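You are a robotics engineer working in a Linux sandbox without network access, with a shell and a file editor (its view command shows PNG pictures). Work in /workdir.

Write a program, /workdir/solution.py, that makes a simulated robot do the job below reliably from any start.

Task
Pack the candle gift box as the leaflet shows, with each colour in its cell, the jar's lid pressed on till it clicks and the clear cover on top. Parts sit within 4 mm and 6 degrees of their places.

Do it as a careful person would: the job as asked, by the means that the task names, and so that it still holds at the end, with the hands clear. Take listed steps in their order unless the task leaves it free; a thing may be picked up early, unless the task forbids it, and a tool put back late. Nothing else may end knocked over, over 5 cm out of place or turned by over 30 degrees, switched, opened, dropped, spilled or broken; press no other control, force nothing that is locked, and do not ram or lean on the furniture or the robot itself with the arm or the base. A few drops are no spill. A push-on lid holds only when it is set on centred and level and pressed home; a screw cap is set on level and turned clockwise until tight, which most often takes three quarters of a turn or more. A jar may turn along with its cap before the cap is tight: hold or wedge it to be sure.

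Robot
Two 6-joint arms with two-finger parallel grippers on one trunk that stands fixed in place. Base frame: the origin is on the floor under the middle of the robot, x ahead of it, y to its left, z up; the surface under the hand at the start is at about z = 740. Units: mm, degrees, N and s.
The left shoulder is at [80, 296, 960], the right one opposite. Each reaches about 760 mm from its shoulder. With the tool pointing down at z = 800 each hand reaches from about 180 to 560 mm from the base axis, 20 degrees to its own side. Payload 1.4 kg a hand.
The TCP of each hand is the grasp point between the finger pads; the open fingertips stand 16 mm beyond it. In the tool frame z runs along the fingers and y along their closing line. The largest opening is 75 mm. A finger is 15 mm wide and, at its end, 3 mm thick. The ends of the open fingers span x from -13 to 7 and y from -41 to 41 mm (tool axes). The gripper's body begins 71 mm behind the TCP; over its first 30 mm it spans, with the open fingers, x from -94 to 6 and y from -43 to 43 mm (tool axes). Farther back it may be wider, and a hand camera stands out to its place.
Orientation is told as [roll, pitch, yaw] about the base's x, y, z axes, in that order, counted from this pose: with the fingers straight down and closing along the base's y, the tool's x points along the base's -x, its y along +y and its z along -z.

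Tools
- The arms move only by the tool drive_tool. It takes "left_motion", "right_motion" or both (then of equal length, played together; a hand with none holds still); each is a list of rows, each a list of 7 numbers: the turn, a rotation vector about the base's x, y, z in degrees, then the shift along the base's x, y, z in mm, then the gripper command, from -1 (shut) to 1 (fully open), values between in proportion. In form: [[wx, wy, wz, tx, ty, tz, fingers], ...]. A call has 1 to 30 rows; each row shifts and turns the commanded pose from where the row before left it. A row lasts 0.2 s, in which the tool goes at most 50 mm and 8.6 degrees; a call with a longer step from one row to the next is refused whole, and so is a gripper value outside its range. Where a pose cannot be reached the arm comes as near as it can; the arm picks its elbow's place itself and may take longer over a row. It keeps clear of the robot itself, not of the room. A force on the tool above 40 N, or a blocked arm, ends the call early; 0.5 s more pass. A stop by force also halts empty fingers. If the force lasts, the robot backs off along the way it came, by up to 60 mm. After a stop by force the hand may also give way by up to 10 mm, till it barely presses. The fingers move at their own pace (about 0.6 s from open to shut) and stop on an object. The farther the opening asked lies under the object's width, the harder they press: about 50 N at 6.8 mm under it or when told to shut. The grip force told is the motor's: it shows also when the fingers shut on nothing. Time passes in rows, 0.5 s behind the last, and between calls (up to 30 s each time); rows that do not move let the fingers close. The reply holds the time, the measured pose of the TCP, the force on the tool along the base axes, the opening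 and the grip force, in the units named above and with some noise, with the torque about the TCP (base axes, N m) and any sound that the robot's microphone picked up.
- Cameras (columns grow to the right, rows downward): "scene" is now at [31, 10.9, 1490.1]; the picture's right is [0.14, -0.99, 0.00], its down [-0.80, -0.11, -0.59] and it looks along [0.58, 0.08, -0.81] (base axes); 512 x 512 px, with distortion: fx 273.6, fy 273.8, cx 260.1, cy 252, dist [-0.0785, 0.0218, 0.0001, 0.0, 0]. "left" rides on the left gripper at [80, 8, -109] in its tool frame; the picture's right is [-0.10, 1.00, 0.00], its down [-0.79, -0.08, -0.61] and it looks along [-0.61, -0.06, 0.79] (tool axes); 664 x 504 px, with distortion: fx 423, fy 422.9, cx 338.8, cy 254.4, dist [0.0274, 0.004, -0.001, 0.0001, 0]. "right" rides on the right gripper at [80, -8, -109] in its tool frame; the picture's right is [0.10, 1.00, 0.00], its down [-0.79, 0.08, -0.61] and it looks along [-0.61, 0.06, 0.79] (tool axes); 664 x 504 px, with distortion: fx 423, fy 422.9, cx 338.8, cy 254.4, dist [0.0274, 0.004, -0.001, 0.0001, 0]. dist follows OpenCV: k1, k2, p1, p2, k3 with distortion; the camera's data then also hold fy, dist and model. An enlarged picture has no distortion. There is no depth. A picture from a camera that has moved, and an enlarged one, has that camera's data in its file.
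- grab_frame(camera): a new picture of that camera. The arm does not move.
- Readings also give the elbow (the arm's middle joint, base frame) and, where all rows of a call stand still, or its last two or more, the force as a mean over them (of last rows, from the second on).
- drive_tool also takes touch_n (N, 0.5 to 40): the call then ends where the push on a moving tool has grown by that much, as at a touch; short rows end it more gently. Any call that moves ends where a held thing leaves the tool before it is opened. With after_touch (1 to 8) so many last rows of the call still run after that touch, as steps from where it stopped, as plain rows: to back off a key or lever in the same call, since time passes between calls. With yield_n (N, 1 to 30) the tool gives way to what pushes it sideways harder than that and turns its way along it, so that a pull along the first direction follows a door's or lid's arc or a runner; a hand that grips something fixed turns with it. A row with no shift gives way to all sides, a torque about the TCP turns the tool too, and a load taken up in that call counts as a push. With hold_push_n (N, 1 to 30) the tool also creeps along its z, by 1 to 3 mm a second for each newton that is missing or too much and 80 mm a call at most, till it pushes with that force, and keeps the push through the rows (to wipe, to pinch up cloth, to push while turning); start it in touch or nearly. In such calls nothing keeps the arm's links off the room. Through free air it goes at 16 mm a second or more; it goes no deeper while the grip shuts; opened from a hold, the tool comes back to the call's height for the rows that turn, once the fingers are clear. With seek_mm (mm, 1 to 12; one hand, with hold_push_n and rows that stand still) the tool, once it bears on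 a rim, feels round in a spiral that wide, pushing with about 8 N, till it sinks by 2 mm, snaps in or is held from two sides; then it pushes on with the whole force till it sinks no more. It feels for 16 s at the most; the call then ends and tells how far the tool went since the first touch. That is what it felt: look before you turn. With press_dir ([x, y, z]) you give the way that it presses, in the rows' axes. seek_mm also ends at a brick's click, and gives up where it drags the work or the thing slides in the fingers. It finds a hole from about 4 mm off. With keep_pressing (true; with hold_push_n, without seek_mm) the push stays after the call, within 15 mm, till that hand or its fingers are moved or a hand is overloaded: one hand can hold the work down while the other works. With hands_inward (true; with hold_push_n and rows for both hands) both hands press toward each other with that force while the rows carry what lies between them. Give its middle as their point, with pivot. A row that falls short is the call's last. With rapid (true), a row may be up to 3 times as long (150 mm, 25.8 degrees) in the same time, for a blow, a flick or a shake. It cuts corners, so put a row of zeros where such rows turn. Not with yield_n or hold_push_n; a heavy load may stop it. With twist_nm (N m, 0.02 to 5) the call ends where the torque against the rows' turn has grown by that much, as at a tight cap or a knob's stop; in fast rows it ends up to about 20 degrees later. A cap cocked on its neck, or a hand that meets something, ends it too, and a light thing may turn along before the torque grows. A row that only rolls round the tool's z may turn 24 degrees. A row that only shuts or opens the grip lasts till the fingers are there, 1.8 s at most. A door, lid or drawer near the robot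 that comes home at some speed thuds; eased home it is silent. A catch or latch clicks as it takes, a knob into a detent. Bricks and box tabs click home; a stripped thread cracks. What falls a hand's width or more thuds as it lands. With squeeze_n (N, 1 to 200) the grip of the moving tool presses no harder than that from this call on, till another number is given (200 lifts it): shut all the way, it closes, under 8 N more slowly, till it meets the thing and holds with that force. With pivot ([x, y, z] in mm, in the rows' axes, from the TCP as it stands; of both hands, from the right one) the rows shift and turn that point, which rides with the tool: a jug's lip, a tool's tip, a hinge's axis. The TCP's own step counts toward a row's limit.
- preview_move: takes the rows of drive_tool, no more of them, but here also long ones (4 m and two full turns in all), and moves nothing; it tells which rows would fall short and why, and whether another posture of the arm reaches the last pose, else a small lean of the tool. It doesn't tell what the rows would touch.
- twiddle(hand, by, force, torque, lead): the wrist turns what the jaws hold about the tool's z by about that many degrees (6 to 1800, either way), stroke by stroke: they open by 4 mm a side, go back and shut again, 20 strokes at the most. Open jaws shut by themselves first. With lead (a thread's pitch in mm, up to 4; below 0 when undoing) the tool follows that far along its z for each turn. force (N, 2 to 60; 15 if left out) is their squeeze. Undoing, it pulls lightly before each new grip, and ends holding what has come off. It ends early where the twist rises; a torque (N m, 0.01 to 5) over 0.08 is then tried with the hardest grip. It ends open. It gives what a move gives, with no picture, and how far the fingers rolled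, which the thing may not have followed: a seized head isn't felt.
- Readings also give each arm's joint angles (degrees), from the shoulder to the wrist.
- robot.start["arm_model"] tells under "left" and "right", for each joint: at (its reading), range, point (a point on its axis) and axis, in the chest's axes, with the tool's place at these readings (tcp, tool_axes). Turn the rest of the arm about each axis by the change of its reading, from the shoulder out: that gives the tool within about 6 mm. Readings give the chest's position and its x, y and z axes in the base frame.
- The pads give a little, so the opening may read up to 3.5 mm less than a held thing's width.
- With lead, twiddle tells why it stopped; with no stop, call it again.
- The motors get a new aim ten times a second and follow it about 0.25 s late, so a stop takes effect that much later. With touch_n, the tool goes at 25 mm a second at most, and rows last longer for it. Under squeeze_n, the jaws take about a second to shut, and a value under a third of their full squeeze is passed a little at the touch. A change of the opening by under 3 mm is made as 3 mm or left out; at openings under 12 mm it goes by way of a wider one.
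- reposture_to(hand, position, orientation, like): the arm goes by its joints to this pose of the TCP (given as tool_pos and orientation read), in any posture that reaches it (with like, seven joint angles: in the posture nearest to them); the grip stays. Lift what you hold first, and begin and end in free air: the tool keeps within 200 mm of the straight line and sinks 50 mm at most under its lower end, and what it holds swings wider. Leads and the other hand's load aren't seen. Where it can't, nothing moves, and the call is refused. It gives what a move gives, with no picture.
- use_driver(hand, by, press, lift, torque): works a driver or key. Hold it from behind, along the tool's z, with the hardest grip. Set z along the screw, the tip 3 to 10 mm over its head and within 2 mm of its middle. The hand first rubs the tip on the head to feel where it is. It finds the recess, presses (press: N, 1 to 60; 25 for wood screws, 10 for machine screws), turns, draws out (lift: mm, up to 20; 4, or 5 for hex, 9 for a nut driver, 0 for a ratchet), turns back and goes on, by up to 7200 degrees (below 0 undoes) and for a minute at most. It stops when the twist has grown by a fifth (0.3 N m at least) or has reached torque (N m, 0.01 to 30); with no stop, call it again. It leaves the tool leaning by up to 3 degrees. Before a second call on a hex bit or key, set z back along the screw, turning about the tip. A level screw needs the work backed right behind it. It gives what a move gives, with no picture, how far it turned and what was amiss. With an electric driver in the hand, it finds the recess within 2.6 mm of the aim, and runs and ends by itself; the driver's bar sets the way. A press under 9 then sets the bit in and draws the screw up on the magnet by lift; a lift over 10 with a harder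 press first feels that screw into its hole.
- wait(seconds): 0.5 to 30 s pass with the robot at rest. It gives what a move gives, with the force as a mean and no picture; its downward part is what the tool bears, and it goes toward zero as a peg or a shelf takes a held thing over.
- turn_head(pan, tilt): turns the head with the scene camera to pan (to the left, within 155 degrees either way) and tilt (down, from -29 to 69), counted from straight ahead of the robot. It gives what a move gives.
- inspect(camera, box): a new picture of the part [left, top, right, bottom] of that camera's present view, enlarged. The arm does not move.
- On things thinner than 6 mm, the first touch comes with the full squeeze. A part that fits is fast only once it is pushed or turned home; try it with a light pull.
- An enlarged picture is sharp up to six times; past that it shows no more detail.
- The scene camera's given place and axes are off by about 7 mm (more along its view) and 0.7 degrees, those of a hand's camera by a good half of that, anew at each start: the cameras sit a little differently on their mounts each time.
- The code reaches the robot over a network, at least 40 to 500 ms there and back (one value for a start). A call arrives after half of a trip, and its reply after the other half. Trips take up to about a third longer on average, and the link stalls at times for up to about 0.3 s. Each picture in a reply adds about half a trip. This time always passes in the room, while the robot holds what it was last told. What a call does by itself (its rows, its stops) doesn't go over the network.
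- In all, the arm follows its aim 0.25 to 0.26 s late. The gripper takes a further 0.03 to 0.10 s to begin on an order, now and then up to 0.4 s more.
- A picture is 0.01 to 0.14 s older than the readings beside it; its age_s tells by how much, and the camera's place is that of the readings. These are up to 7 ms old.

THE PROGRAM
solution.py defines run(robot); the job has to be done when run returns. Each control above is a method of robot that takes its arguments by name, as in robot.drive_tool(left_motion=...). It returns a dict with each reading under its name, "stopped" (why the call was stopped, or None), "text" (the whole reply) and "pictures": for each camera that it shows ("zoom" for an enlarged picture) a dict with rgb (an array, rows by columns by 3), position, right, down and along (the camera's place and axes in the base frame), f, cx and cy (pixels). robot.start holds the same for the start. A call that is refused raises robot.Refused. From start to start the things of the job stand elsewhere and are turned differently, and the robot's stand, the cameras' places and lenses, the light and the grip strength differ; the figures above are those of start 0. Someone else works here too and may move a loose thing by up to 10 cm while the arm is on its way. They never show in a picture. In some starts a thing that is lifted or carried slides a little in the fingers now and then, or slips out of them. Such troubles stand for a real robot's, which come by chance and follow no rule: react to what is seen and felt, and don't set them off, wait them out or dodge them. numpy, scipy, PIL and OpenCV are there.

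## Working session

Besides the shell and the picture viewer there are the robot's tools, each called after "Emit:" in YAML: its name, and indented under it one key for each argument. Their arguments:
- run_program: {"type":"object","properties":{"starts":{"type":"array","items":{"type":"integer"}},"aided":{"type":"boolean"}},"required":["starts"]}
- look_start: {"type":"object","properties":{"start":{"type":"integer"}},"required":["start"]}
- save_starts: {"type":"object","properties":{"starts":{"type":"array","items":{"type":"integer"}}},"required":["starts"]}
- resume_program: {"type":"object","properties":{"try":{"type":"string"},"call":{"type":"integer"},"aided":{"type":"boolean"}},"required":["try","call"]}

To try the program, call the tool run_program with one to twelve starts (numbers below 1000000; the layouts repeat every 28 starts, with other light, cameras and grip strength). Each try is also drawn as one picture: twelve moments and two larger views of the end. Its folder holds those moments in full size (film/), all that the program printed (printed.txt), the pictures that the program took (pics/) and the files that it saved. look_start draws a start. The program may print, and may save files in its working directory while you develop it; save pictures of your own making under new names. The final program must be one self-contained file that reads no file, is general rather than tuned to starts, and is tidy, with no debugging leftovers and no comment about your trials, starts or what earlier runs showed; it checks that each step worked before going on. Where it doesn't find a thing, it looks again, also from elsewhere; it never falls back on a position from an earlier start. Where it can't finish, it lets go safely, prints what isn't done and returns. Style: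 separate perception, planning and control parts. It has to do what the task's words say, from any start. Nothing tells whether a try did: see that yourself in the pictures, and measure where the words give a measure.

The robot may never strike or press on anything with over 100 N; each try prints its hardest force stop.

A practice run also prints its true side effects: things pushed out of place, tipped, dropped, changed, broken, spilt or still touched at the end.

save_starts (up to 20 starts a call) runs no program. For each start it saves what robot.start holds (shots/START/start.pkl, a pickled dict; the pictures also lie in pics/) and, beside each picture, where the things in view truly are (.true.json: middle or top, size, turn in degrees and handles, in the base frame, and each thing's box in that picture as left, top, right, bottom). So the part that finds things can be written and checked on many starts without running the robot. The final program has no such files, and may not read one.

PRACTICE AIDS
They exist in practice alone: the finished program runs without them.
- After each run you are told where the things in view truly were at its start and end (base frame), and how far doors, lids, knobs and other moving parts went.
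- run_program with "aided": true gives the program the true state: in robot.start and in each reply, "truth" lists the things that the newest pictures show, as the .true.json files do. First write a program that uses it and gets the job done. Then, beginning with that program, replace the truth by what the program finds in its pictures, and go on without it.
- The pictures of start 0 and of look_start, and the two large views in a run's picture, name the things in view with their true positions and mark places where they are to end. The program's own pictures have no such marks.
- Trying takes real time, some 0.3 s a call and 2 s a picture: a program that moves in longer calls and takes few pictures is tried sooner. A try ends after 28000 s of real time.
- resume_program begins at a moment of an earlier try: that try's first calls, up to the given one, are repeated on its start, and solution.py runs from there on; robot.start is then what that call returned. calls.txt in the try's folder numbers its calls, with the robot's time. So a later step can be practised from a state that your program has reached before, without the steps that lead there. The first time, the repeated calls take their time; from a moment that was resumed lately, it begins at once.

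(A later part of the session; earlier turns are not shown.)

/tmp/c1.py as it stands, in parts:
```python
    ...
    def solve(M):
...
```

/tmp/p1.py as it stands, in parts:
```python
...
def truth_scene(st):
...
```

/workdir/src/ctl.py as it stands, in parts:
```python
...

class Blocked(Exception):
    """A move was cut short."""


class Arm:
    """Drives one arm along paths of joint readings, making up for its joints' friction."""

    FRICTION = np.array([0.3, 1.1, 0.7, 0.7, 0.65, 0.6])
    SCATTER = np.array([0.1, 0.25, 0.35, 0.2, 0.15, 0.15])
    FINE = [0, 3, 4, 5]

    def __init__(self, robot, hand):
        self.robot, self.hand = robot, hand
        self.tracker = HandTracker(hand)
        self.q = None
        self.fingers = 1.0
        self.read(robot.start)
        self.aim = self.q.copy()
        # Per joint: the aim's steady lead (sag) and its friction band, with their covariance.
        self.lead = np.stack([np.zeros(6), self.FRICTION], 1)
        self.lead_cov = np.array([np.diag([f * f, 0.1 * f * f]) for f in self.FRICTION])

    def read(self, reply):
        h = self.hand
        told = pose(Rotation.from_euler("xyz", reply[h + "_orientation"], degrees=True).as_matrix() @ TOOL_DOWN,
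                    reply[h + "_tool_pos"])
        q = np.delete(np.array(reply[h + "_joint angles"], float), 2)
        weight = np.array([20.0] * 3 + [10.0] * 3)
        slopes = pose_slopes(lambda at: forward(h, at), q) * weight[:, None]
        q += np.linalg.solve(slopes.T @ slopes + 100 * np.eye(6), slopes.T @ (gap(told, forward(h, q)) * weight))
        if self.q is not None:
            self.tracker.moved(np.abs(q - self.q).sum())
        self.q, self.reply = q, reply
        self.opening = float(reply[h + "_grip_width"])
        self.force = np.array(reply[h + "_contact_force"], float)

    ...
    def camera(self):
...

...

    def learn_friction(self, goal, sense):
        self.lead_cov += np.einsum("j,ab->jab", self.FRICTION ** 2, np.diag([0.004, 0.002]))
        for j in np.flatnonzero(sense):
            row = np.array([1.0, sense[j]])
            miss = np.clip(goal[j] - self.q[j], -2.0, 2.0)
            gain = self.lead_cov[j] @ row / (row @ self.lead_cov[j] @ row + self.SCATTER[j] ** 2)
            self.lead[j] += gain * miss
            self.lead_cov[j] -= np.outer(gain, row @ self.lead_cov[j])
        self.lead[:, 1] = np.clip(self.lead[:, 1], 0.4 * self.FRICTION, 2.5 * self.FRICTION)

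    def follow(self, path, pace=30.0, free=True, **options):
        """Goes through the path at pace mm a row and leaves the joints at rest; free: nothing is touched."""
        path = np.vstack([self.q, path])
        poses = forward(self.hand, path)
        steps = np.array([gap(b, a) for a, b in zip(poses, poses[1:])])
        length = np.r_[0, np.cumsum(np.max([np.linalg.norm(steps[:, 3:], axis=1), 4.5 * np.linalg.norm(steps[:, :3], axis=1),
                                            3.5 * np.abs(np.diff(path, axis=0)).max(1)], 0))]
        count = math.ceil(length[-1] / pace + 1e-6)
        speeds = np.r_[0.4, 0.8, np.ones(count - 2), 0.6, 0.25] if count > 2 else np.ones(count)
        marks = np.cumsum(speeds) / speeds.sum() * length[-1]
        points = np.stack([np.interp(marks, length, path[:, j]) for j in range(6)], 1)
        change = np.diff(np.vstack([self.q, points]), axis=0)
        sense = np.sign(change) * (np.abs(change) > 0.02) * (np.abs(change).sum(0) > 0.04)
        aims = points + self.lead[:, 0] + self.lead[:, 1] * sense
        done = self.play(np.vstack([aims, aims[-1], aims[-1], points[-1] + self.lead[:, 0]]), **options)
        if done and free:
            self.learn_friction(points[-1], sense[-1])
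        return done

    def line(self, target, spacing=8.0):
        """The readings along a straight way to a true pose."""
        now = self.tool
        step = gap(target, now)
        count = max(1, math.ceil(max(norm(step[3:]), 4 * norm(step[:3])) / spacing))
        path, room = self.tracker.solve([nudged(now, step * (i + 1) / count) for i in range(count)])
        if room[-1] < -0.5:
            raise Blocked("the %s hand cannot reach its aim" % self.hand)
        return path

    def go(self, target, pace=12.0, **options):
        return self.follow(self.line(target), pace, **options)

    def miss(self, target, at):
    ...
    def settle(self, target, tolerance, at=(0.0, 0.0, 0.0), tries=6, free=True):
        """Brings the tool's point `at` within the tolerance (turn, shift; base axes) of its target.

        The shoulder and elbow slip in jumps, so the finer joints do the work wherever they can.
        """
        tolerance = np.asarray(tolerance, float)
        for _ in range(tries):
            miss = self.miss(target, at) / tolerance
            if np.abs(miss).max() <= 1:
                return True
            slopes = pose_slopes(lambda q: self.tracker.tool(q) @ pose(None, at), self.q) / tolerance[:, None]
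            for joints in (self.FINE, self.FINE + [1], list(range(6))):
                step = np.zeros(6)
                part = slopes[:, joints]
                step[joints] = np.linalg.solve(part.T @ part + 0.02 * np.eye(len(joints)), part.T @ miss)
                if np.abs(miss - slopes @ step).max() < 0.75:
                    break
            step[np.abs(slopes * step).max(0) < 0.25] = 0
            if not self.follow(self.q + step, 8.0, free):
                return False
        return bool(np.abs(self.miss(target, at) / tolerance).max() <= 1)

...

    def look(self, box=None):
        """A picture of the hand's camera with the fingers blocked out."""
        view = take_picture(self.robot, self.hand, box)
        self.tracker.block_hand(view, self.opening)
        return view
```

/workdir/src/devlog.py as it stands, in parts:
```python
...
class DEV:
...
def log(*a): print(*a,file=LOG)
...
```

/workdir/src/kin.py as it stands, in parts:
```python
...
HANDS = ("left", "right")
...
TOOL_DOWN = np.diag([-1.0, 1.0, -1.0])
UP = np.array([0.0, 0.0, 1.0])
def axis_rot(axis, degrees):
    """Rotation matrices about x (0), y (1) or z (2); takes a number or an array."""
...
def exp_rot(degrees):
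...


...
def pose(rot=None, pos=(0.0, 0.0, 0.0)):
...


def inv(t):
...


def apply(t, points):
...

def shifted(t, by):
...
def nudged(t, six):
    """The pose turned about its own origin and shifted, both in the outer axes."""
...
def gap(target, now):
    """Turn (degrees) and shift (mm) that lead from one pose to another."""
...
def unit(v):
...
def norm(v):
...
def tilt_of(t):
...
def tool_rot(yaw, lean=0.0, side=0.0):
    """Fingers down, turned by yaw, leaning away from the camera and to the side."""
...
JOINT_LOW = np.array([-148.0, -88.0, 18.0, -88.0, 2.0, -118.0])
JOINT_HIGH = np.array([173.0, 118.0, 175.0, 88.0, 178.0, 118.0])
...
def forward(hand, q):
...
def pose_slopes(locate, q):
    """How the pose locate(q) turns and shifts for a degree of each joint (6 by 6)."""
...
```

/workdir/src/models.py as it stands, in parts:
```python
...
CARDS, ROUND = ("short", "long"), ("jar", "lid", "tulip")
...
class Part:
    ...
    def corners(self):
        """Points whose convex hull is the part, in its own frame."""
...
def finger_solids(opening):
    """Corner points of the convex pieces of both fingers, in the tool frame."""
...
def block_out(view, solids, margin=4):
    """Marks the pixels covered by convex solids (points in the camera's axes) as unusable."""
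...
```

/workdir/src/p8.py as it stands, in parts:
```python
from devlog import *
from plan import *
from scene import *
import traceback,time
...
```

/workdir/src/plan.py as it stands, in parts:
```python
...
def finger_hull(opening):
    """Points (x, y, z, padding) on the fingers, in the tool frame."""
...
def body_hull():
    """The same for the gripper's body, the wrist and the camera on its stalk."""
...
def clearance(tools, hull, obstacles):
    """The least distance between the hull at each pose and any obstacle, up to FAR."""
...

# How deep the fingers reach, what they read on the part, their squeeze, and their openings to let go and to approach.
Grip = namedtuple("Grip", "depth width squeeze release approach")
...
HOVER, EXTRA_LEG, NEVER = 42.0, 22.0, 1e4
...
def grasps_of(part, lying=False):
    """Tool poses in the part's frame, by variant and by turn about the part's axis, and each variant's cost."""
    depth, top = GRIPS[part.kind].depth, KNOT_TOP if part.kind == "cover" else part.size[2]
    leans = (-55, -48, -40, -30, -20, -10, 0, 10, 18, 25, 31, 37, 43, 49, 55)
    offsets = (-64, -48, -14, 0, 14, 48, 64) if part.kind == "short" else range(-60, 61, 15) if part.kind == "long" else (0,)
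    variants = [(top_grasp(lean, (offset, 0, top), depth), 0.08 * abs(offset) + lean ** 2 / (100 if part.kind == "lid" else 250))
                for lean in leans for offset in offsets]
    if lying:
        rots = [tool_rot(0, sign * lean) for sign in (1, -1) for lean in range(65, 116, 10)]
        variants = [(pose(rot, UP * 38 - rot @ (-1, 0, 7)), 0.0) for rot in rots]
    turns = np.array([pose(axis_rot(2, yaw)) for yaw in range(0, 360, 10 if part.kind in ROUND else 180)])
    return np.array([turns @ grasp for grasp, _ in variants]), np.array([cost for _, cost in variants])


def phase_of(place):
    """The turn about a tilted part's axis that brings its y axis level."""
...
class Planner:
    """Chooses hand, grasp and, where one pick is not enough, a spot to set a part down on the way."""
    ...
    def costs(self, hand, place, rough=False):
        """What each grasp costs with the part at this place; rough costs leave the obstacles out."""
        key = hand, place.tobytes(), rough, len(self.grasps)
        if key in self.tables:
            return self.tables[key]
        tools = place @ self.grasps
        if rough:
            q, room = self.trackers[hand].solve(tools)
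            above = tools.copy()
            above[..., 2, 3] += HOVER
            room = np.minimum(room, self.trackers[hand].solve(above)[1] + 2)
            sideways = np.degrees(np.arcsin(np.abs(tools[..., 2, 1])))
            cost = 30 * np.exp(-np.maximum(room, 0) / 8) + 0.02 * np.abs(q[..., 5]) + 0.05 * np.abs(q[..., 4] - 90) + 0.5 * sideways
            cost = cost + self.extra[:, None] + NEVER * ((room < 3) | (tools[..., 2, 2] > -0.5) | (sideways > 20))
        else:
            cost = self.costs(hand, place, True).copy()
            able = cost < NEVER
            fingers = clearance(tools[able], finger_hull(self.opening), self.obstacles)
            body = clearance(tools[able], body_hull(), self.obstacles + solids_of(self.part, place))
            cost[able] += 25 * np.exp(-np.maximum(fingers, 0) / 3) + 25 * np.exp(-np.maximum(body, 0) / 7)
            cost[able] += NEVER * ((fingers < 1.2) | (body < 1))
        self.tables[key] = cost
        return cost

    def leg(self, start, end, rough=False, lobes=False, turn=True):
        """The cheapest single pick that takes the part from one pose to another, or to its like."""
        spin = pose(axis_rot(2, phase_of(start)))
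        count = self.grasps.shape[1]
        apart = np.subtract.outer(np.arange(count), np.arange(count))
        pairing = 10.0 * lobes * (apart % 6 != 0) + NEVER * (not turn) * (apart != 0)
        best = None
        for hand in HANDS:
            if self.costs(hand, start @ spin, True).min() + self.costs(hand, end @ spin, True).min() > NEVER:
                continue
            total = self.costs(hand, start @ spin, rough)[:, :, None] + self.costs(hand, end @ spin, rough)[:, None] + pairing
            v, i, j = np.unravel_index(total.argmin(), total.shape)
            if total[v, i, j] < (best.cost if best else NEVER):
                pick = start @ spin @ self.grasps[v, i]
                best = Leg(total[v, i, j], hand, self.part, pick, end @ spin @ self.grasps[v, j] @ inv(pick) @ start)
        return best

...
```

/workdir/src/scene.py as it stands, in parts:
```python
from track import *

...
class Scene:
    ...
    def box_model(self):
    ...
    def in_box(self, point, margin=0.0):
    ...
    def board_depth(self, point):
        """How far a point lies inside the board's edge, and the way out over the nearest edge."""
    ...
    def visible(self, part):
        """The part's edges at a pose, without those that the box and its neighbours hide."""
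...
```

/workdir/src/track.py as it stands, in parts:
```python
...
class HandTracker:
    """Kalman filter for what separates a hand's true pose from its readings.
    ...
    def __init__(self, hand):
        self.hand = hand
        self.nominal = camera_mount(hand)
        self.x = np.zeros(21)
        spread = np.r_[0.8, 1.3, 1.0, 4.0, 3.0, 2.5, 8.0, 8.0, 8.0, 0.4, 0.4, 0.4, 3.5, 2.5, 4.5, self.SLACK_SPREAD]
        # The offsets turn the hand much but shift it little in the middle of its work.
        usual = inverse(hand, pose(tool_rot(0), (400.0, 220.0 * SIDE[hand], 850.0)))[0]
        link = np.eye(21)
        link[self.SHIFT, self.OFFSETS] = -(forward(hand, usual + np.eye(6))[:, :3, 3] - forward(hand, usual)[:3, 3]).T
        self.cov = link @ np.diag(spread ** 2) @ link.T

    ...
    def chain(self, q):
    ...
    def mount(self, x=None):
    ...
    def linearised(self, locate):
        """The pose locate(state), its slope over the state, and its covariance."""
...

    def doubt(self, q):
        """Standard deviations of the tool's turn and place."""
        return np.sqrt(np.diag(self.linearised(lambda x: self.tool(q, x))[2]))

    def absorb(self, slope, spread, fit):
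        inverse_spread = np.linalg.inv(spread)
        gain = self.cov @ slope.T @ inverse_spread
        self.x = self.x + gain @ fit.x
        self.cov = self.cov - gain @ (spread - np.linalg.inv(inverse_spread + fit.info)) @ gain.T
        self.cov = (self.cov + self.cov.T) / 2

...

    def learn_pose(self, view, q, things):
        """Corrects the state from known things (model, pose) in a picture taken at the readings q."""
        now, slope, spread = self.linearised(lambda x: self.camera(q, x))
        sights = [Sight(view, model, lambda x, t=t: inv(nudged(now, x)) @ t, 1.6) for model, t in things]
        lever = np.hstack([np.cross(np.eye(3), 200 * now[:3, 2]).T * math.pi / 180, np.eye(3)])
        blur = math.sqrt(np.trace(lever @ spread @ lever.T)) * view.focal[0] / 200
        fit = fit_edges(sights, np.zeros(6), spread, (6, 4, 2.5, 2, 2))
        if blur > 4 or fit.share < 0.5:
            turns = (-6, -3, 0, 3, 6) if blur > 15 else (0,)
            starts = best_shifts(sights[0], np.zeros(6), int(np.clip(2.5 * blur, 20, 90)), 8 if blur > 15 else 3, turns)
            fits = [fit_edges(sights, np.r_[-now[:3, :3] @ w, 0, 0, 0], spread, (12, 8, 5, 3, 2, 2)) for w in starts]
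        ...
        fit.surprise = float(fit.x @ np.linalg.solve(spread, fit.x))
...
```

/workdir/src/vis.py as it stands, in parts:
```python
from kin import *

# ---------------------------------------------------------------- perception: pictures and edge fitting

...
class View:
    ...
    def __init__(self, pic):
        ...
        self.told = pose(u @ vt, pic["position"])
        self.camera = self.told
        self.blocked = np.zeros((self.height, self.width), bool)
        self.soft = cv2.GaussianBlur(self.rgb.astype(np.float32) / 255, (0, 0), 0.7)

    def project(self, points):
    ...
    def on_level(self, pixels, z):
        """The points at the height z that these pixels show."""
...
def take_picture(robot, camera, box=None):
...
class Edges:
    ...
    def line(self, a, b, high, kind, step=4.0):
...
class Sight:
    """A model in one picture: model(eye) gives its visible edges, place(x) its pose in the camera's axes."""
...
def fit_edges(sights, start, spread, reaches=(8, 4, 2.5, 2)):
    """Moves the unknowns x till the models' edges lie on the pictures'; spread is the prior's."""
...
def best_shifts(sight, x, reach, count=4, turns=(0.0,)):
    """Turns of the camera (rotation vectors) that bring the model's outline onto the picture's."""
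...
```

```bash
cd /workdir; timeout 550 python3 /tmp/p1.py
```

```text
0 (483, 15) 15 legs 1s sho:L25(10) sho:L10(4) lon:L18(6) lon:L10(4) jar:R25(15) lid:R18(13) ora:L25(12) gre:L25(14) pin:R25(12) blu:R25(13) blu:R18(11) pin:R18(9) gre:R18(9) ora:R10(8) cov:L18(10)
1 (433, -35) 18 legs 4s sho:L18(7) sho:L10(4) lon:L18(6) lon:L10(4) jar:R25(15) lid:R-29(36)R10(7) ora:R25(12) gre:R18(10) pin:R18(10) blu:R18(10) blu:R10(11) pin:R1(51)R-41(43)R18(8) gre:R18(9) ora:R10(8) cov:L18(6)
2 (483, 15) 17 legs 2s sho:L25(10) sho:L10(7) lon:L18(6) lon:L10(4) jar:L35(20) lid:R-10(43)R18(13) ora:L37(19) gre:R31(16) pin:R25(12) blu:L18(11) blu:R18(10) pin:R18(9) gre:R18(9) ora:R-29(56)R10(8) cov:L18(10)
3 (483, -35) 15 legs 1s sho:L31(16) sho:L18(6) lon:L31(11) lon:L18(6) jar:R25(15) lid:R10(11) ora:R31(14) gre:R25(13) pin:R18(11) blu:R25(12) blu:R10(11) pin:L10(8) gre:R10(9) ora:R10(8) cov:L31(13)
4 (433, -35) 15 legs 1s sho:L18(7) sho:L10(4) lon:L18(6) lon:L10(4) jar:L43(23) lid:R10(7) ora:R25(11) gre:R18(11) pin:R18(10) blu:R18(10) blu:R-10(12) pin:R10(9) gre:L18(9) ora:R10(8) cov:L18(9)
5 (433, 65) 18 legs 3s sho:L10(4) sho:L0(8) lon:L10(3) lon:L10(3) jar:R25(14) lid:R5(36)L10(8) ora:L18(11) gre:L18(10) pin:R25(11) blu:R25(13) blu:R10(11) pin:L10(8) gre:R-41(47)R18(8) ora:R-29(57)R10(7) cov:L10(5)
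6 (533, 115) 14 legs 1s sho:L31(15) sho:L18(8) lon:L18(4) lon:L10(3) jar:L31(19) lid:R37(44) ora:L25(13) gre:L31(16) pin:L37(17) blu:L37(18) blu:R31(15) pin:L10(8) gre:FAIL ora:R25(10) cov:L25(13)
7 (533, -35) 14 legs 1s sho:L43(36) sho:L25(27) lon:L25(22) lon:L25(11) jar:R25(15) lid:FAIL ora:L43(20) gre:R37(16) pin:R31(14) blu:L25(12) blu:R18(11) pin:R18(9) gre:R18(9) ora:R18(9) cov:L49(24)
8 (533, 65) 15 legs 1s sho:L37(20) sho:L10(5) lon:L25(7) lon:L18(4) jar:R37(20) lid:L25(20) ora:L43(22) gre:L31(17) pin:R37(18) blu:L18(11) blu:R31(14) pin:R31(13) gre:R25(10) ora:R18(8) cov:L31(16)
9 (483, 65) 17 legs 2s sho:L18(6) sho:L10(3) lon:L10(4) lon:L10(3) jar:R25(16) lid:R20(35)L10(8) ora:L25(13) gre:L25(11) pin:L31(14) blu:L37(17) blu:R18(11) pin:R25(9) gre:R18(8) ora:R-36(62)R18(8) cov:L18(11)
10 (483, 15) 15 legs 1s sho:L25(10) sho:L10(4) lon:L18(6) lon:L10(4) jar:R25(16) lid:R18(13) ora:L31(15) gre:R31(16) pin:R25(12) blu:R25(13) blu:R18(11) pin:R18(9) gre:R10(10) ora:R10(8) cov:L18(10)
11 (533, 65) 16 legs 2s sho:L37(20) sho:L18(6) lon:L25(7) lon:FAIL jar:R31(20) lid:R27(115)L18(13) ora:R10(41)L31(14) gre:R43(26) pin:R37(18) blu:L37(18) blu:R25(13) pin:R31(13) gre:R25(9) ora:R18(9) cov:L31(16)
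12 (533, -35) 13 legs 1s sho:L43(36) sho:L31(15) lon:L25(22) lon:L31(11) jar:R25(15) lid:FAIL ora:L43(19) gre:R37(18) pin:R31(14) blu:L25(12) blu:FAIL pin:R18(9) gre:R18(9) ora:R10(8) cov:L49(26)
13 (483, 115) 19 legs 3s sho:L10(4) sho:L0(3) lon:L10(3) lon:L10(2) jar:L31(19) lid:R-26(41)L10(7) ora:L18(11) gre:R43(24) pin:L25(12) blu:L18(11) blu:R25(11) pin:L10(9) gre:R32(92)R-35(50)L18(9) ora:R-36(58)R18(8) cov:L10(8)
14 (483, -85) 16 legs 3s sho:R31(24) sho:L25(10) lon:R25(9) lon:L25(10) jar:R25(15) lid:R10(8) ora:R25(13) gre:R18(12) pin:R18(11) blu:R18(10) blu:FAIL pin:R1(49)R-41(43)R18(9) gre:R10(9) ora:R10(8) cov:L37(18)
15 (433, -85) 17 legs 3s sho:L31(12) sho:L18(6) lon:R18(6) lon:L18(6) jar:R25(15) lid:R10(7) ora:R18(11) gre:R18(11) pin:R10(11) blu:R10(10) blu:R10(11) pin:R10(9) gre:R-10(11) ora:R31(52)R-41(43)R10(8) cov:L25(12)
16 (433, -85) 15 legs 1s sho:L31(12) sho:L18(6) lon:R18(6) lon:L18(6) jar:L38(27) lid:R10(7) ora:R18(10) gre:R18(10) pin:R18(10) blu:R10(10) blu:R-10(11) pin:R10(8) gre:R10(9) ora:R10(8) cov:L25(11)
17 (483, 15) 15 legs 1s sho:L25(10) sho:L10(4) lon:L18(6) lon:L10(4) jar:L36(20) lid:R18(13) ora:R37(19) gre:L25(13) pin:R25(12) blu:R25(13) blu:R18(10) pin:R18(9) gre:R18(8) ora:R10(8) cov:L18(10)
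18 (433, 115) 15 legs 1s sho:L0(3) sho:L0(5) lon:L10(2) lon:L10(2) jar:R25(15) lid:R25(19) ora:L18(11) gre:L31(17) pin:L-10(11) blu:L10(10) blu:L18(10) pin:R31(12) gre:R18(9) ora:R10(7) cov:L10(4)
19 (583, 65) 15 legs 2s sho:FAIL sho:L31(15) lon:L31(12) lon:L25(8) jar:L39(25) lid:R43(47) ora:L37(19) gre:R10(53)L43(32) pin:R49(31) blu:L31(14) blu:R37(17) pin:L18(9) gre:R31(14) ora:R25(11) cov:L55(40)
```

```bash
cd /workdir; cp /tmp/p1.py devplan.py; python3 - <<'E'
import sys; sys.path.insert(0,'/workdir')
from devplan import *
for st,k,col in ((6,'tulip','green'),(7,'lid',None),(12,'lid',None),(12,'tulip','blue'),(14,'tulip','blue'),(11,'long',None)):
    sc=truth_scene(st); tk={h:HandTracker(h) for h in HANDS}
    for p in sc.parts:
        if p.kind==k and p.colour==col:
            P=Planner(sc,tk,p)
            print(st,p.name,p.middle,round(tilt_of(p.pose)),[(P.costs(h,p.pose,True).min().round(),P.costs(h,p.pose).min().round()) for h in HANDS])
E
```

```text
6 green tulip [449. -37. 776.] 0 [(np.float64(2.0), np.float64(2.0)), (np.float64(1.0), np.float64(1.0))]
12 blue tulip [ 704. -367.  759.] 84 [(np.float64(10032.0), np.float64(10032.0)), (np.float64(10030.0), np.float64(10030.0))]
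12 blue tulip [ 379. -100.  776.] 0 [(np.float64(2.0), np.float64(2.0)), (np.float64(1.0), np.float64(1.0))]
14 blue tulip [ 492. -241.  776.] 0 [(np.float64(15.0), np.float64(29.0)), (np.float64(1.0), np.float64(1.0))]
11 long divider [533. 229. 766.] 0 [(np.float64(1.0), np.float64(1.0)), (np.float64(10031.0), np.float64(10031.0))]
```

```bash
cd /workdir; python3 - <<'E'
s=open('src/plan.py').read()
s=s.replace('''        rots = [tool_rot(0, sign * lean) for sign in (1, -1) for lean in range(65, 116, 10)]
        variants = [(pose(rot, UP * 38 - rot @ (-1, 0, 7)), 0.0) for rot in rots]
''','''        rots = [tool_rot(0, sign * lean) for sign in (1, -1) for lean in (65, 75, 85, 95, 105, 115, 122, 128, 133, 138)]
        variants = [(pose(rot, UP * height - rot @ (0, 0, 9)), (38 - height) / 2) for rot in rots for height in (38, 28)]
''')
open('src/plan.py','w').write(s)
E
python3 - <<'E'
import sys; sys.path.insert(0,'/workdir')
from devplan import *
sc=truth_scene(12); tk={h:HandTracker(h) for h in HANDS}
p=[p for p in sc.parts if tilt_of(p.pose)>45][0]
P=Planner(sc,tk,p); P.grasps,P.extra=grasps_of(p,True)
st=p.pose@pose(axis_rot(2,phase_of(p.pose)))
c=P.costs('right',st); r=P.costs('right',st,True)
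for v,i in zip(*np.unravel_index(np.argsort(c.ravel())[:6],c.shape)):
    T=st@P.grasps[v,i]; print(v,i,c[v,i],r[v,i],T[:3,2],tk['right'].solve(T)[1],clearance(T,finger_hull(55),P.obstacles),clearance(T,body_hull(),P.obstacles))
E
python3 devplan.py 12 1 13
```

```text
14 18 6.388888525311316 3.5107764951428284 [ 0.69 -0.   -0.72] 18.586481821075893 [10.74] [17.07]
15 18 9.777361666975978 6.25764785394378 [ 0.69 -0.   -0.72] 28.473083531200984 [9.7] [16.03]
14 17 14.219916469433159 7.4373343297735355 [ 0.69 -0.14 -0.71] 21.914733298914882 [5.62] [14.99]
16 18 15.865397522135877 0.671141799248462 [ 0.75 -0.   -0.66] 36.35268248147588 [10.78] [3.81]
14 19 18.318140113296995 11.53555797363737 [ 0.69  0.14 -0.71] 13.569650557951377 [5.62] [14.99]
15 17 19.848142538386966 10.990002131771059 [ 0.69 -0.14 -0.71] 31.853597913302735 [4.57] [13.94]
12 (533, -35) 16 legs 3s sho:L43(36) sho:L31(15) lon:L25(22) lon:L31(11) jar:R25(15) lid:FAIL ora:L43(19) gre:R37(18) pin:R31(14) blu:L25(12) blu:R44(82)L-41(66)R18(11) pin:R18(9) gre:R18(9) ora:R10(8) cov:L49(26)
1 (433, -35) 18 legs 5s sho:L18(7) sho:L10(4) lon:L18(6) lon:L10(4) jar:R25(15) lid:R-29(36)R10(7) ora:R25(12) gre:R18(10) pin:R18(10) blu:R18(10) blu:R10(11) pin:R11(50)R-41(43)R18(8) gre:R18(9) ora:R10(8) cov:L18(6)
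13 (483, 115) 19 legs 5s sho:L10(4) sho:L0(3) lon:L10(3) lon:L10(2) jar:L31(19) lid:R-26(41)L10(7) ora:L18(11) gre:R43(24) pin:L25(12) blu:L18(11) blu:R25(11) pin:L10(9) gre:R38(55)L-41(47)L10(9) ora:R-36(58)R18(8) cov:L10(8)
```

```bash
cd /workdir; cat build.py; python3 - <<'E'
s=open('src/track.py').read()
s=s.replace("spread = np.r_[0.8, 1.3, 1.0, 4.0, 3.0, 2.5, 8.0, 8.0, 8.0,","spread = np.r_[1.1, 1.3, 1.0, 4.0, 3.0, 2.5, 13.0, 13.0, 8.0,")
a=s.index("    def doubt"); b=s.index("    def absorb")
s=s[:a]+s[b:]
a=s.index("    def learn_pose")
s=s[:a]+'''    def block_arm(self, view, q, opening):
        """Marks what the arm hides in a picture of the head camera."""
        tool, joints = self.chain(q)
        ball = np.vstack([axis_rot(2, np.arange(0, 360, 45))[:, :, 0] * r + UP * z for r, z in ((0.7, -0.7), (1, 0), (0.7, 0.7))])
        body = np.array([[x, y, z] for x in (-94, 6) for y in (-48, 48) for z in (-56, -125)], float)
        rail = np.array([[x, y, z] for x in (-90, 6) for y in (-opening / 2 - 30, opening / 2 + 30) for z in (-56, -80)], float)
        lens = apply(self.mount(), (0, 0, -10))
        pieces = finger_solids(opening) + [body, rail, lens + 20 * ball, np.vstack([lens + 8 * ball, (-20, 0, -140) + 8 * ball])]
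        wrist = np.vstack([apply(tool, (-44, 0, -110)), joints[::-1]])
        links = [np.vstack([a + 52 * ball, b + 52 * ball]) for a, b in zip(wrist, wrist[1:4])]
        block_out(view, [apply(inv(view.camera), s) for s in [apply(tool, piece) for piece in pieces] + links], 3)

    def learn_pose(self, view, q, things):
        """Corrects the state from known things (model, pose) in a picture taken at the readings q."""
        now, slope, spread = self.linearised(lambda x: self.camera(q, x))
        sights = [Sight(view, model, lambda x, t=t: inv(nudged(now, x)) @ t, 1.6) for model, t in things]
        lever = np.hstack([np.cross(np.eye(3), 200 * now[:3, 2]).T * math.pi / 180, np.eye(3)])
        blur = math.sqrt(np.trace(lever @ spread @ lever.T)) * view.focal[0] / 200
        fit = fit_edges(sights, np.zeros(6), spread, (6, 4, 2.5, 2, 2))
        if blur > 4 or fit.share < 0.5:
            turns = (-6, -3, 0, 3, 6) if blur > 15 else (0,)
            starts = best_shifts(sights[0], np.zeros(6), int(np.clip(2.5 * blur, 20, 130)), 8 if blur > 15 else 3, turns)
            reaches = (20,) * (blur > 15) + (12, 8, 5, 3, 2, 2)
            fits = [fit_edges(sights, np.r_[-now[:3, :3] @ w, 0, 0, 0], spread, reaches) for w in starts]
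            fit = max(fits + [fit], key=lambda f: f.score - f.surprise)
        good = fit.score > 35 and fit.share > (0.55 if blur > 15 else 0.35) and fit.surprise < 60
        log("   learn", view.name, good, "blur %.1f score %.0f share %.2f surprise %.1f" % (blur, fit.score, fit.share, fit.surprise), fit.x)
        if good:
            self.absorb(slope, spread, fit)
        view.camera = self.camera(q)
        return good
'''
open('src/track.py','w').write(s)

s=open('src/vis.py').read()
s=s.replace("        self.camera = self.told\n","        self.camera = self.told\n        self.name = \"\"  # DEV\n")
s=s.replace("from kin import *\n","from kin import *\ndef log(*a): pass  # DEV\n",1)
open('src/vis.py','w').write(s)

s=open('src/plan.py').read()
a=s.index("# How deep the fingers reach"); b=s.index("PAD = ")
s=s[:a]+'''# How deep the fingers reach, what they read on the part, their squeeze, their openings to let go and
# to approach, and the height from which the part is brought down.
Grip = namedtuple("Grip", "depth width squeeze release approach hover")
GRIPS = {"short": Grip(15, 2.2, 200, 14, 22, 46), "long": Grip(15, 2.2, 200, 14, 22, 46), "jar": Grip(15, 45.6, 40, 55, 70, 46),
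         "lid": Grip(7.5, 45, 200, 55, 70, 32), "tulip": Grip(17, 42, 35, 53, 68, 46), "cover": Grip(13, 19.2, 200, 33, 45, 66)}
# One pick and place: the tool's pose at the pick, and the part's pose at the end.
Leg = namedtuple("Leg", "cost hand part pick drop")
EXTRA_LEG, NEVER = 22.0, 1e4
'''+s[b:]
s=s.replace("above[..., 2, 3] += HOVER","above[..., 2, 3] += GRIPS[self.part.kind].hover")
s=s.replace("        for hand in HANDS:\n            if self.costs(hand, start","        for hand in self.trackers:\n            if self.costs(hand, start")
open('src/plan.py','w').write(s)
E
cat > src/close.py <<'E'
from scene import *

# ---------------------------------------------------------------- perception: parts at and in the hand


def landmarks(scene, skip=None):
    """The things by which a hand finds its true pose: the box, the dividers and the bare jar in its cell."""
    parts = [p for p in scene.parts if p is not skip and (p.kind in CARDS or p.kind == "jar" and skip and skip.kind == "lid")]
    return [(scene.box_model(), scene.box)] + [(scene.visible(p)(p.pose), p.pose) for p in parts if scene.in_box(p.middle, 170)]


def sight_part(scene, part, view, doubt=1.0):
    """Measures a part in a picture of the hand's camera; tells whether it is there."""
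    if part.kind in CARDS:
        spread = np.array([0.5, 0.5, 0.8, 3, 3, 2])
    elif part.kind == "cover":
        spread = np.array([1.2, 1.2, 2, 5, 5, 3])
    elif tilt_of(part.pose) < 2.5:
        spread = np.array([0.6, 0.6, 8, 5, 5, 2])
    else:
        spread = np.array([8, 8, 8, 5, 5, 3.5])
    start, middle = part.pose, apply(part.pose, UP * part.size[2] * 0.7)
    sight = Sight(view, scene.visible(part)(start), lambda x: inv(view.camera) @ part.nudged(start, x), 1.6)
    starts = [np.zeros(6)]
    for turn in best_shifts(sight, starts[0], int(40 * doubt), 3):
        pixel = view.project(exp_rot(turn) @ apply(inv(view.camera), middle))
        starts.append(np.r_[0, 0, 0, view.on_level(pixel, middle[2]) - middle])
    if part.kind == "lid" and spread[0] > 1 and doubt >= 1:
        out = scene.board_depth(middle)[1]
        starts += [x + np.r_[np.cross(UP, out) * tilt, 0, 0, 0] for x in starts[:2] for tilt in (-10, 10)]
    fits = [fit_edges([sight], x, spread * doubt, (10, 6, 4, 2.5, 2)) for x in starts]
    fit = max(fits, key=lambda f: f.share - 0.004 * f.surprise)
    log("   sight", view.name, part.name, "score %.0f share %.2f surprise %.1f" % (fit.score, fit.share, fit.surprise), fit.x)
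    if fit.share < 0.33 or fit.score < 12 or fit.surprise > 60:
        return False
    part.pose = part.nudged(start, fit.x)
    return True


class Load:
    """A part between the fingers, and its pose in the tool frame."""

    def __init__(self, part, held):
        self.part = part
        if part.kind in CARDS:
            normal = held[:3, 1] * np.sign(held[1, 1])
            turn = np.cross(normal, (0, 1, 0))
        else:
            turn = np.cross(held[:3, 2], unit(held[:3, 2] * (1, 0, 1)))
        held = pose(exp_rot(np.degrees(turn))) @ held
        self.held = self.seat = shifted(held, (0, -held[1, 3], 0))

    def block(self, view, mount):
        if self.part.kind != "cover":
            block_out(view, [apply(inv(mount) @ self.held, self.part.corners())], 6)

    def measure(self, scene, tracker, q, close, far=None):
        """Finds how the part sits, from the hand's picture and the head's; `seat` also takes up the hand's own error."""
        part, tool, to_camera = self.part, tracker.tool(q), inv(tracker.mount())

        def held(x):
            return pose(exp_rot(x[:3]), x[3:6]) @ self.held

        sights = [Sight(close, part.edges, lambda x: to_camera @ held(x), 2.5)]
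        if far is not None:
            model = scene.visible(part)(tool @ self.held)
            sights.append(Sight(far, model, lambda x: inv(far.camera) @ nudged(tool, x[6:]) @ held(x)))
        steady = {"short": (0.3, 1, 0.3, 1.2, 0.3, 1), "long": (0.3, 1, 0.3, 1.2, 0.3, 1), "cover": (1, 1.5, 2, 2, 0.7, 2)}
        spread = np.r_[steady.get(part.kind, (2, 3, 2, 2, 0.6, 2)), 0.15, 0.15, 0.15, 0.5, 0.5, 0.5]
        fit = fit_edges(sights, np.zeros(12), spread, (8, 5, 3, 2, 2))
        slides = [(0, 0, 0)] + [tuple(sign * step) for step in np.diag([8.0, 5.0, 5.0]) for sign in (1, -1)]
        spread[[1, 3, 5]] = 6, 5, 5
        for turn, x, z in slides:
            other = fit_edges(sights, np.r_[0, turn, 0, x, 0, z, np.zeros(6)], spread, (14, 8, 5, 3, 2, 2))
            if other.share - 0.003 * other.surprise > fit.share - 0.003 * fit.surprise + 0.03:
                fit = other
        log("   load", close.name, far and far.name, "score %.0f share %.2f surprise %.1f" % (fit.score, fit.share, fit.surprise), fit.x)
        if fit.share < 0.3:
            return False
        self.held, self.seat = held(fit.x), inv(tool) @ nudged(tool, fit.x[6:]) @ held(fit.x)
        return True
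E
python3 - <<'E'
s=open('/workdir/src/ctl.py').read()
s=s.replace("from track import *","from plan import *\nfrom close import *")
s=s.replace('''class Blocked(Exception):
    """A move was cut short."""
''','''class Trouble(Exception):
    """A step did not go as planned; the scene has to be looked at anew."""
''')
s=s.replace('''        self.fingers = 1.0
        self.read(robot.start)''','''        self.fingers = 1.0
        self.load = None
        self.sounds = ""
        self.read(robot.start)''')
a=s.index("        self.force = "); b=s.index("    def learn_friction")
s=s[:a]+'''        self.force = np.array(reply[h + "_contact_force"], float)  # DEV
        self.sounds += "".join(line for line in reply["text"].lower().splitlines() if "sound" in line or "hear" in line)

    @property
    def tool(self):
        return self.tracker.tool(self.q)

    def play(self, aims, **options):
        """Sends joint aims as rows of the tool's motion."""
        aims = np.clip(np.atleast_2d(aims), JOINT_LOW + 0.3, JOINT_HIGH - 0.3)
        poses = forward(self.hand, np.vstack([self.aim, aims]))
        rows = []
        for a, b in zip(poses, poses[1:]):
            step = gap(b, a)
            parts = max(1, math.ceil(max(norm(step[:3]) / 8.4, norm(step[3:]) / 49)))
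            rows += [[float(v) for v in step / parts] + [self.fingers]] * parts
        for first in range(0, len(rows), 30):
            self.read(self.robot.drive_tool(**{self.hand + "_motion": rows[first:first + 30]}, **options))
            stopped = self.reply["stopped"]
            if stopped or "out of reach" in self.reply["text"]:
                log("STOP", self.reply["text"])
                self.reset_aim()
                if stopped or first + 30 < len(rows):
                    raise Trouble("the %s hand was stopped: %s" % (self.hand, stopped or "out of reach"))
                return
        self.aim = aims[-1]

    def reset_aim(self):
        """Sets the robot's aim to where the arm is, so that it is known again."""
        self.aim = np.clip(self.q + self.lead[:, 0], JOINT_LOW + 1, JOINT_HIGH - 1)
        tool = forward(self.hand, self.aim)
        angles = Rotation.from_matrix(tool[:3, :3] @ TOOL_DOWN).as_euler("xyz", degrees=True)
        try:
            self.read(self.robot.reposture_to(hand=self.hand, position=tool[:3, 3].tolist(), orientation=angles.tolist(),
                                              like=np.insert(self.aim, 2, 0).tolist()))
        except self.robot.Refused:
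            log("REFUSED reposture")
            self.lead_cov[:, 0, 0] += self.FRICTION ** 2

'''+s[b:]
s=s.replace('''        done = self.play(np.vstack([aims, aims[-1], aims[-1], points[-1] + self.lead[:, 0]]), **options)
        if done and free:
            self.learn_friction(points[-1], sense[-1])
        return done
''','''        self.play(np.vstack([aims, aims[-1], aims[-1], points[-1] + self.lead[:, 0]]))
        if free:
            self.learn_friction(points[-1], sense[-1])
''')
s=s.replace("def follow(self, path, pace=30.0, free=True, **options):","def follow(self, path, pace=30.0, free=True):")
s=s.replace('''        if room[-1] < -0.5:
            raise Blocked("the %s hand cannot reach its aim" % self.hand)
        return path

    def go(self, target, pace=12.0, **options):
        return self.follow(self.line(target), pace, **options)
''','''        if room[-1] < -4:
            raise Trouble("the %s hand cannot reach its aim" % self.hand)
        return np.clip(path, JOINT_LOW + 1, JOINT_HIGH - 1)

    def go(self, target, pace=12.0, free=True):
        self.follow(self.line(target), pace, free)
''')
s=s.replace('''            if not self.follow(self.q + step, 8.0, free):
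                return False
''','''            self.follow(self.q + step / max(1.0, np.abs(step).max() / 6), 8.0, free)
''')
s=s.replace('''    def look(self, box=None):
        """A picture of the hand's camera with the fingers blocked out."""
        view = take_picture(self.robot, self.hand, box)
''','''    def press(self, forces):
        """Pushes straight down with each force in turn, by aiming beyond the soft joints; ends at a click."""
        rest = self.q + self.lead[:, 0]
        lever = np.degrees(pose_slopes(lambda q: forward(self.hand, q), self.q)[5]) / 1000
        self.sounds = ""
        for force in forces:
            aim = rest - np.degrees(lever * force / self.STIFFNESS)
            self.play([(self.aim + aim) / 2, aim, aim, aim])
            log("   press", force, self.tool[:3, 3], self.force, self.sounds)
            if "click" in self.sounds:
                break
        self.play([(self.aim + rest) / 2, self.q + self.lead[:, 0], self.q + self.lead[:, 0]])
        return "click" in self.sounds

    def look(self):
        """A picture of the hand's camera with the fingers blocked out."""
        view = take_picture(self.robot, self.hand)
        view.camera = self.tracker.camera(self.q)
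''')
s=s.replace('''    FINE = [0, 3, 4, 5]
''','''    STIFFNESS = np.array([80.0, 80.0, 80.0, 20.0, 10.0, 10.0])
    FINE = [0, 3, 4, 5]
''')
open('/workdir/src/ctl.py','w').write(s)
E
grep -h -i -B1 -A1 "sound\|thud\|click" runs/009_start0/*.txt runs/010_start*/log.txt | cut -c1-250 | head -20
```

```text
import sys,re
mods=sys.argv[1:]
out=[]
for i,m in enumerate(mods):
    t=open(f'src/{m}.py').read()
    t=re.sub(r'^from \w+ import \*\n','',t,flags=re.M)
    out.append(t.strip('\n')+'\n')
open('solution.py','w').write('\n\n'.join(out))
```

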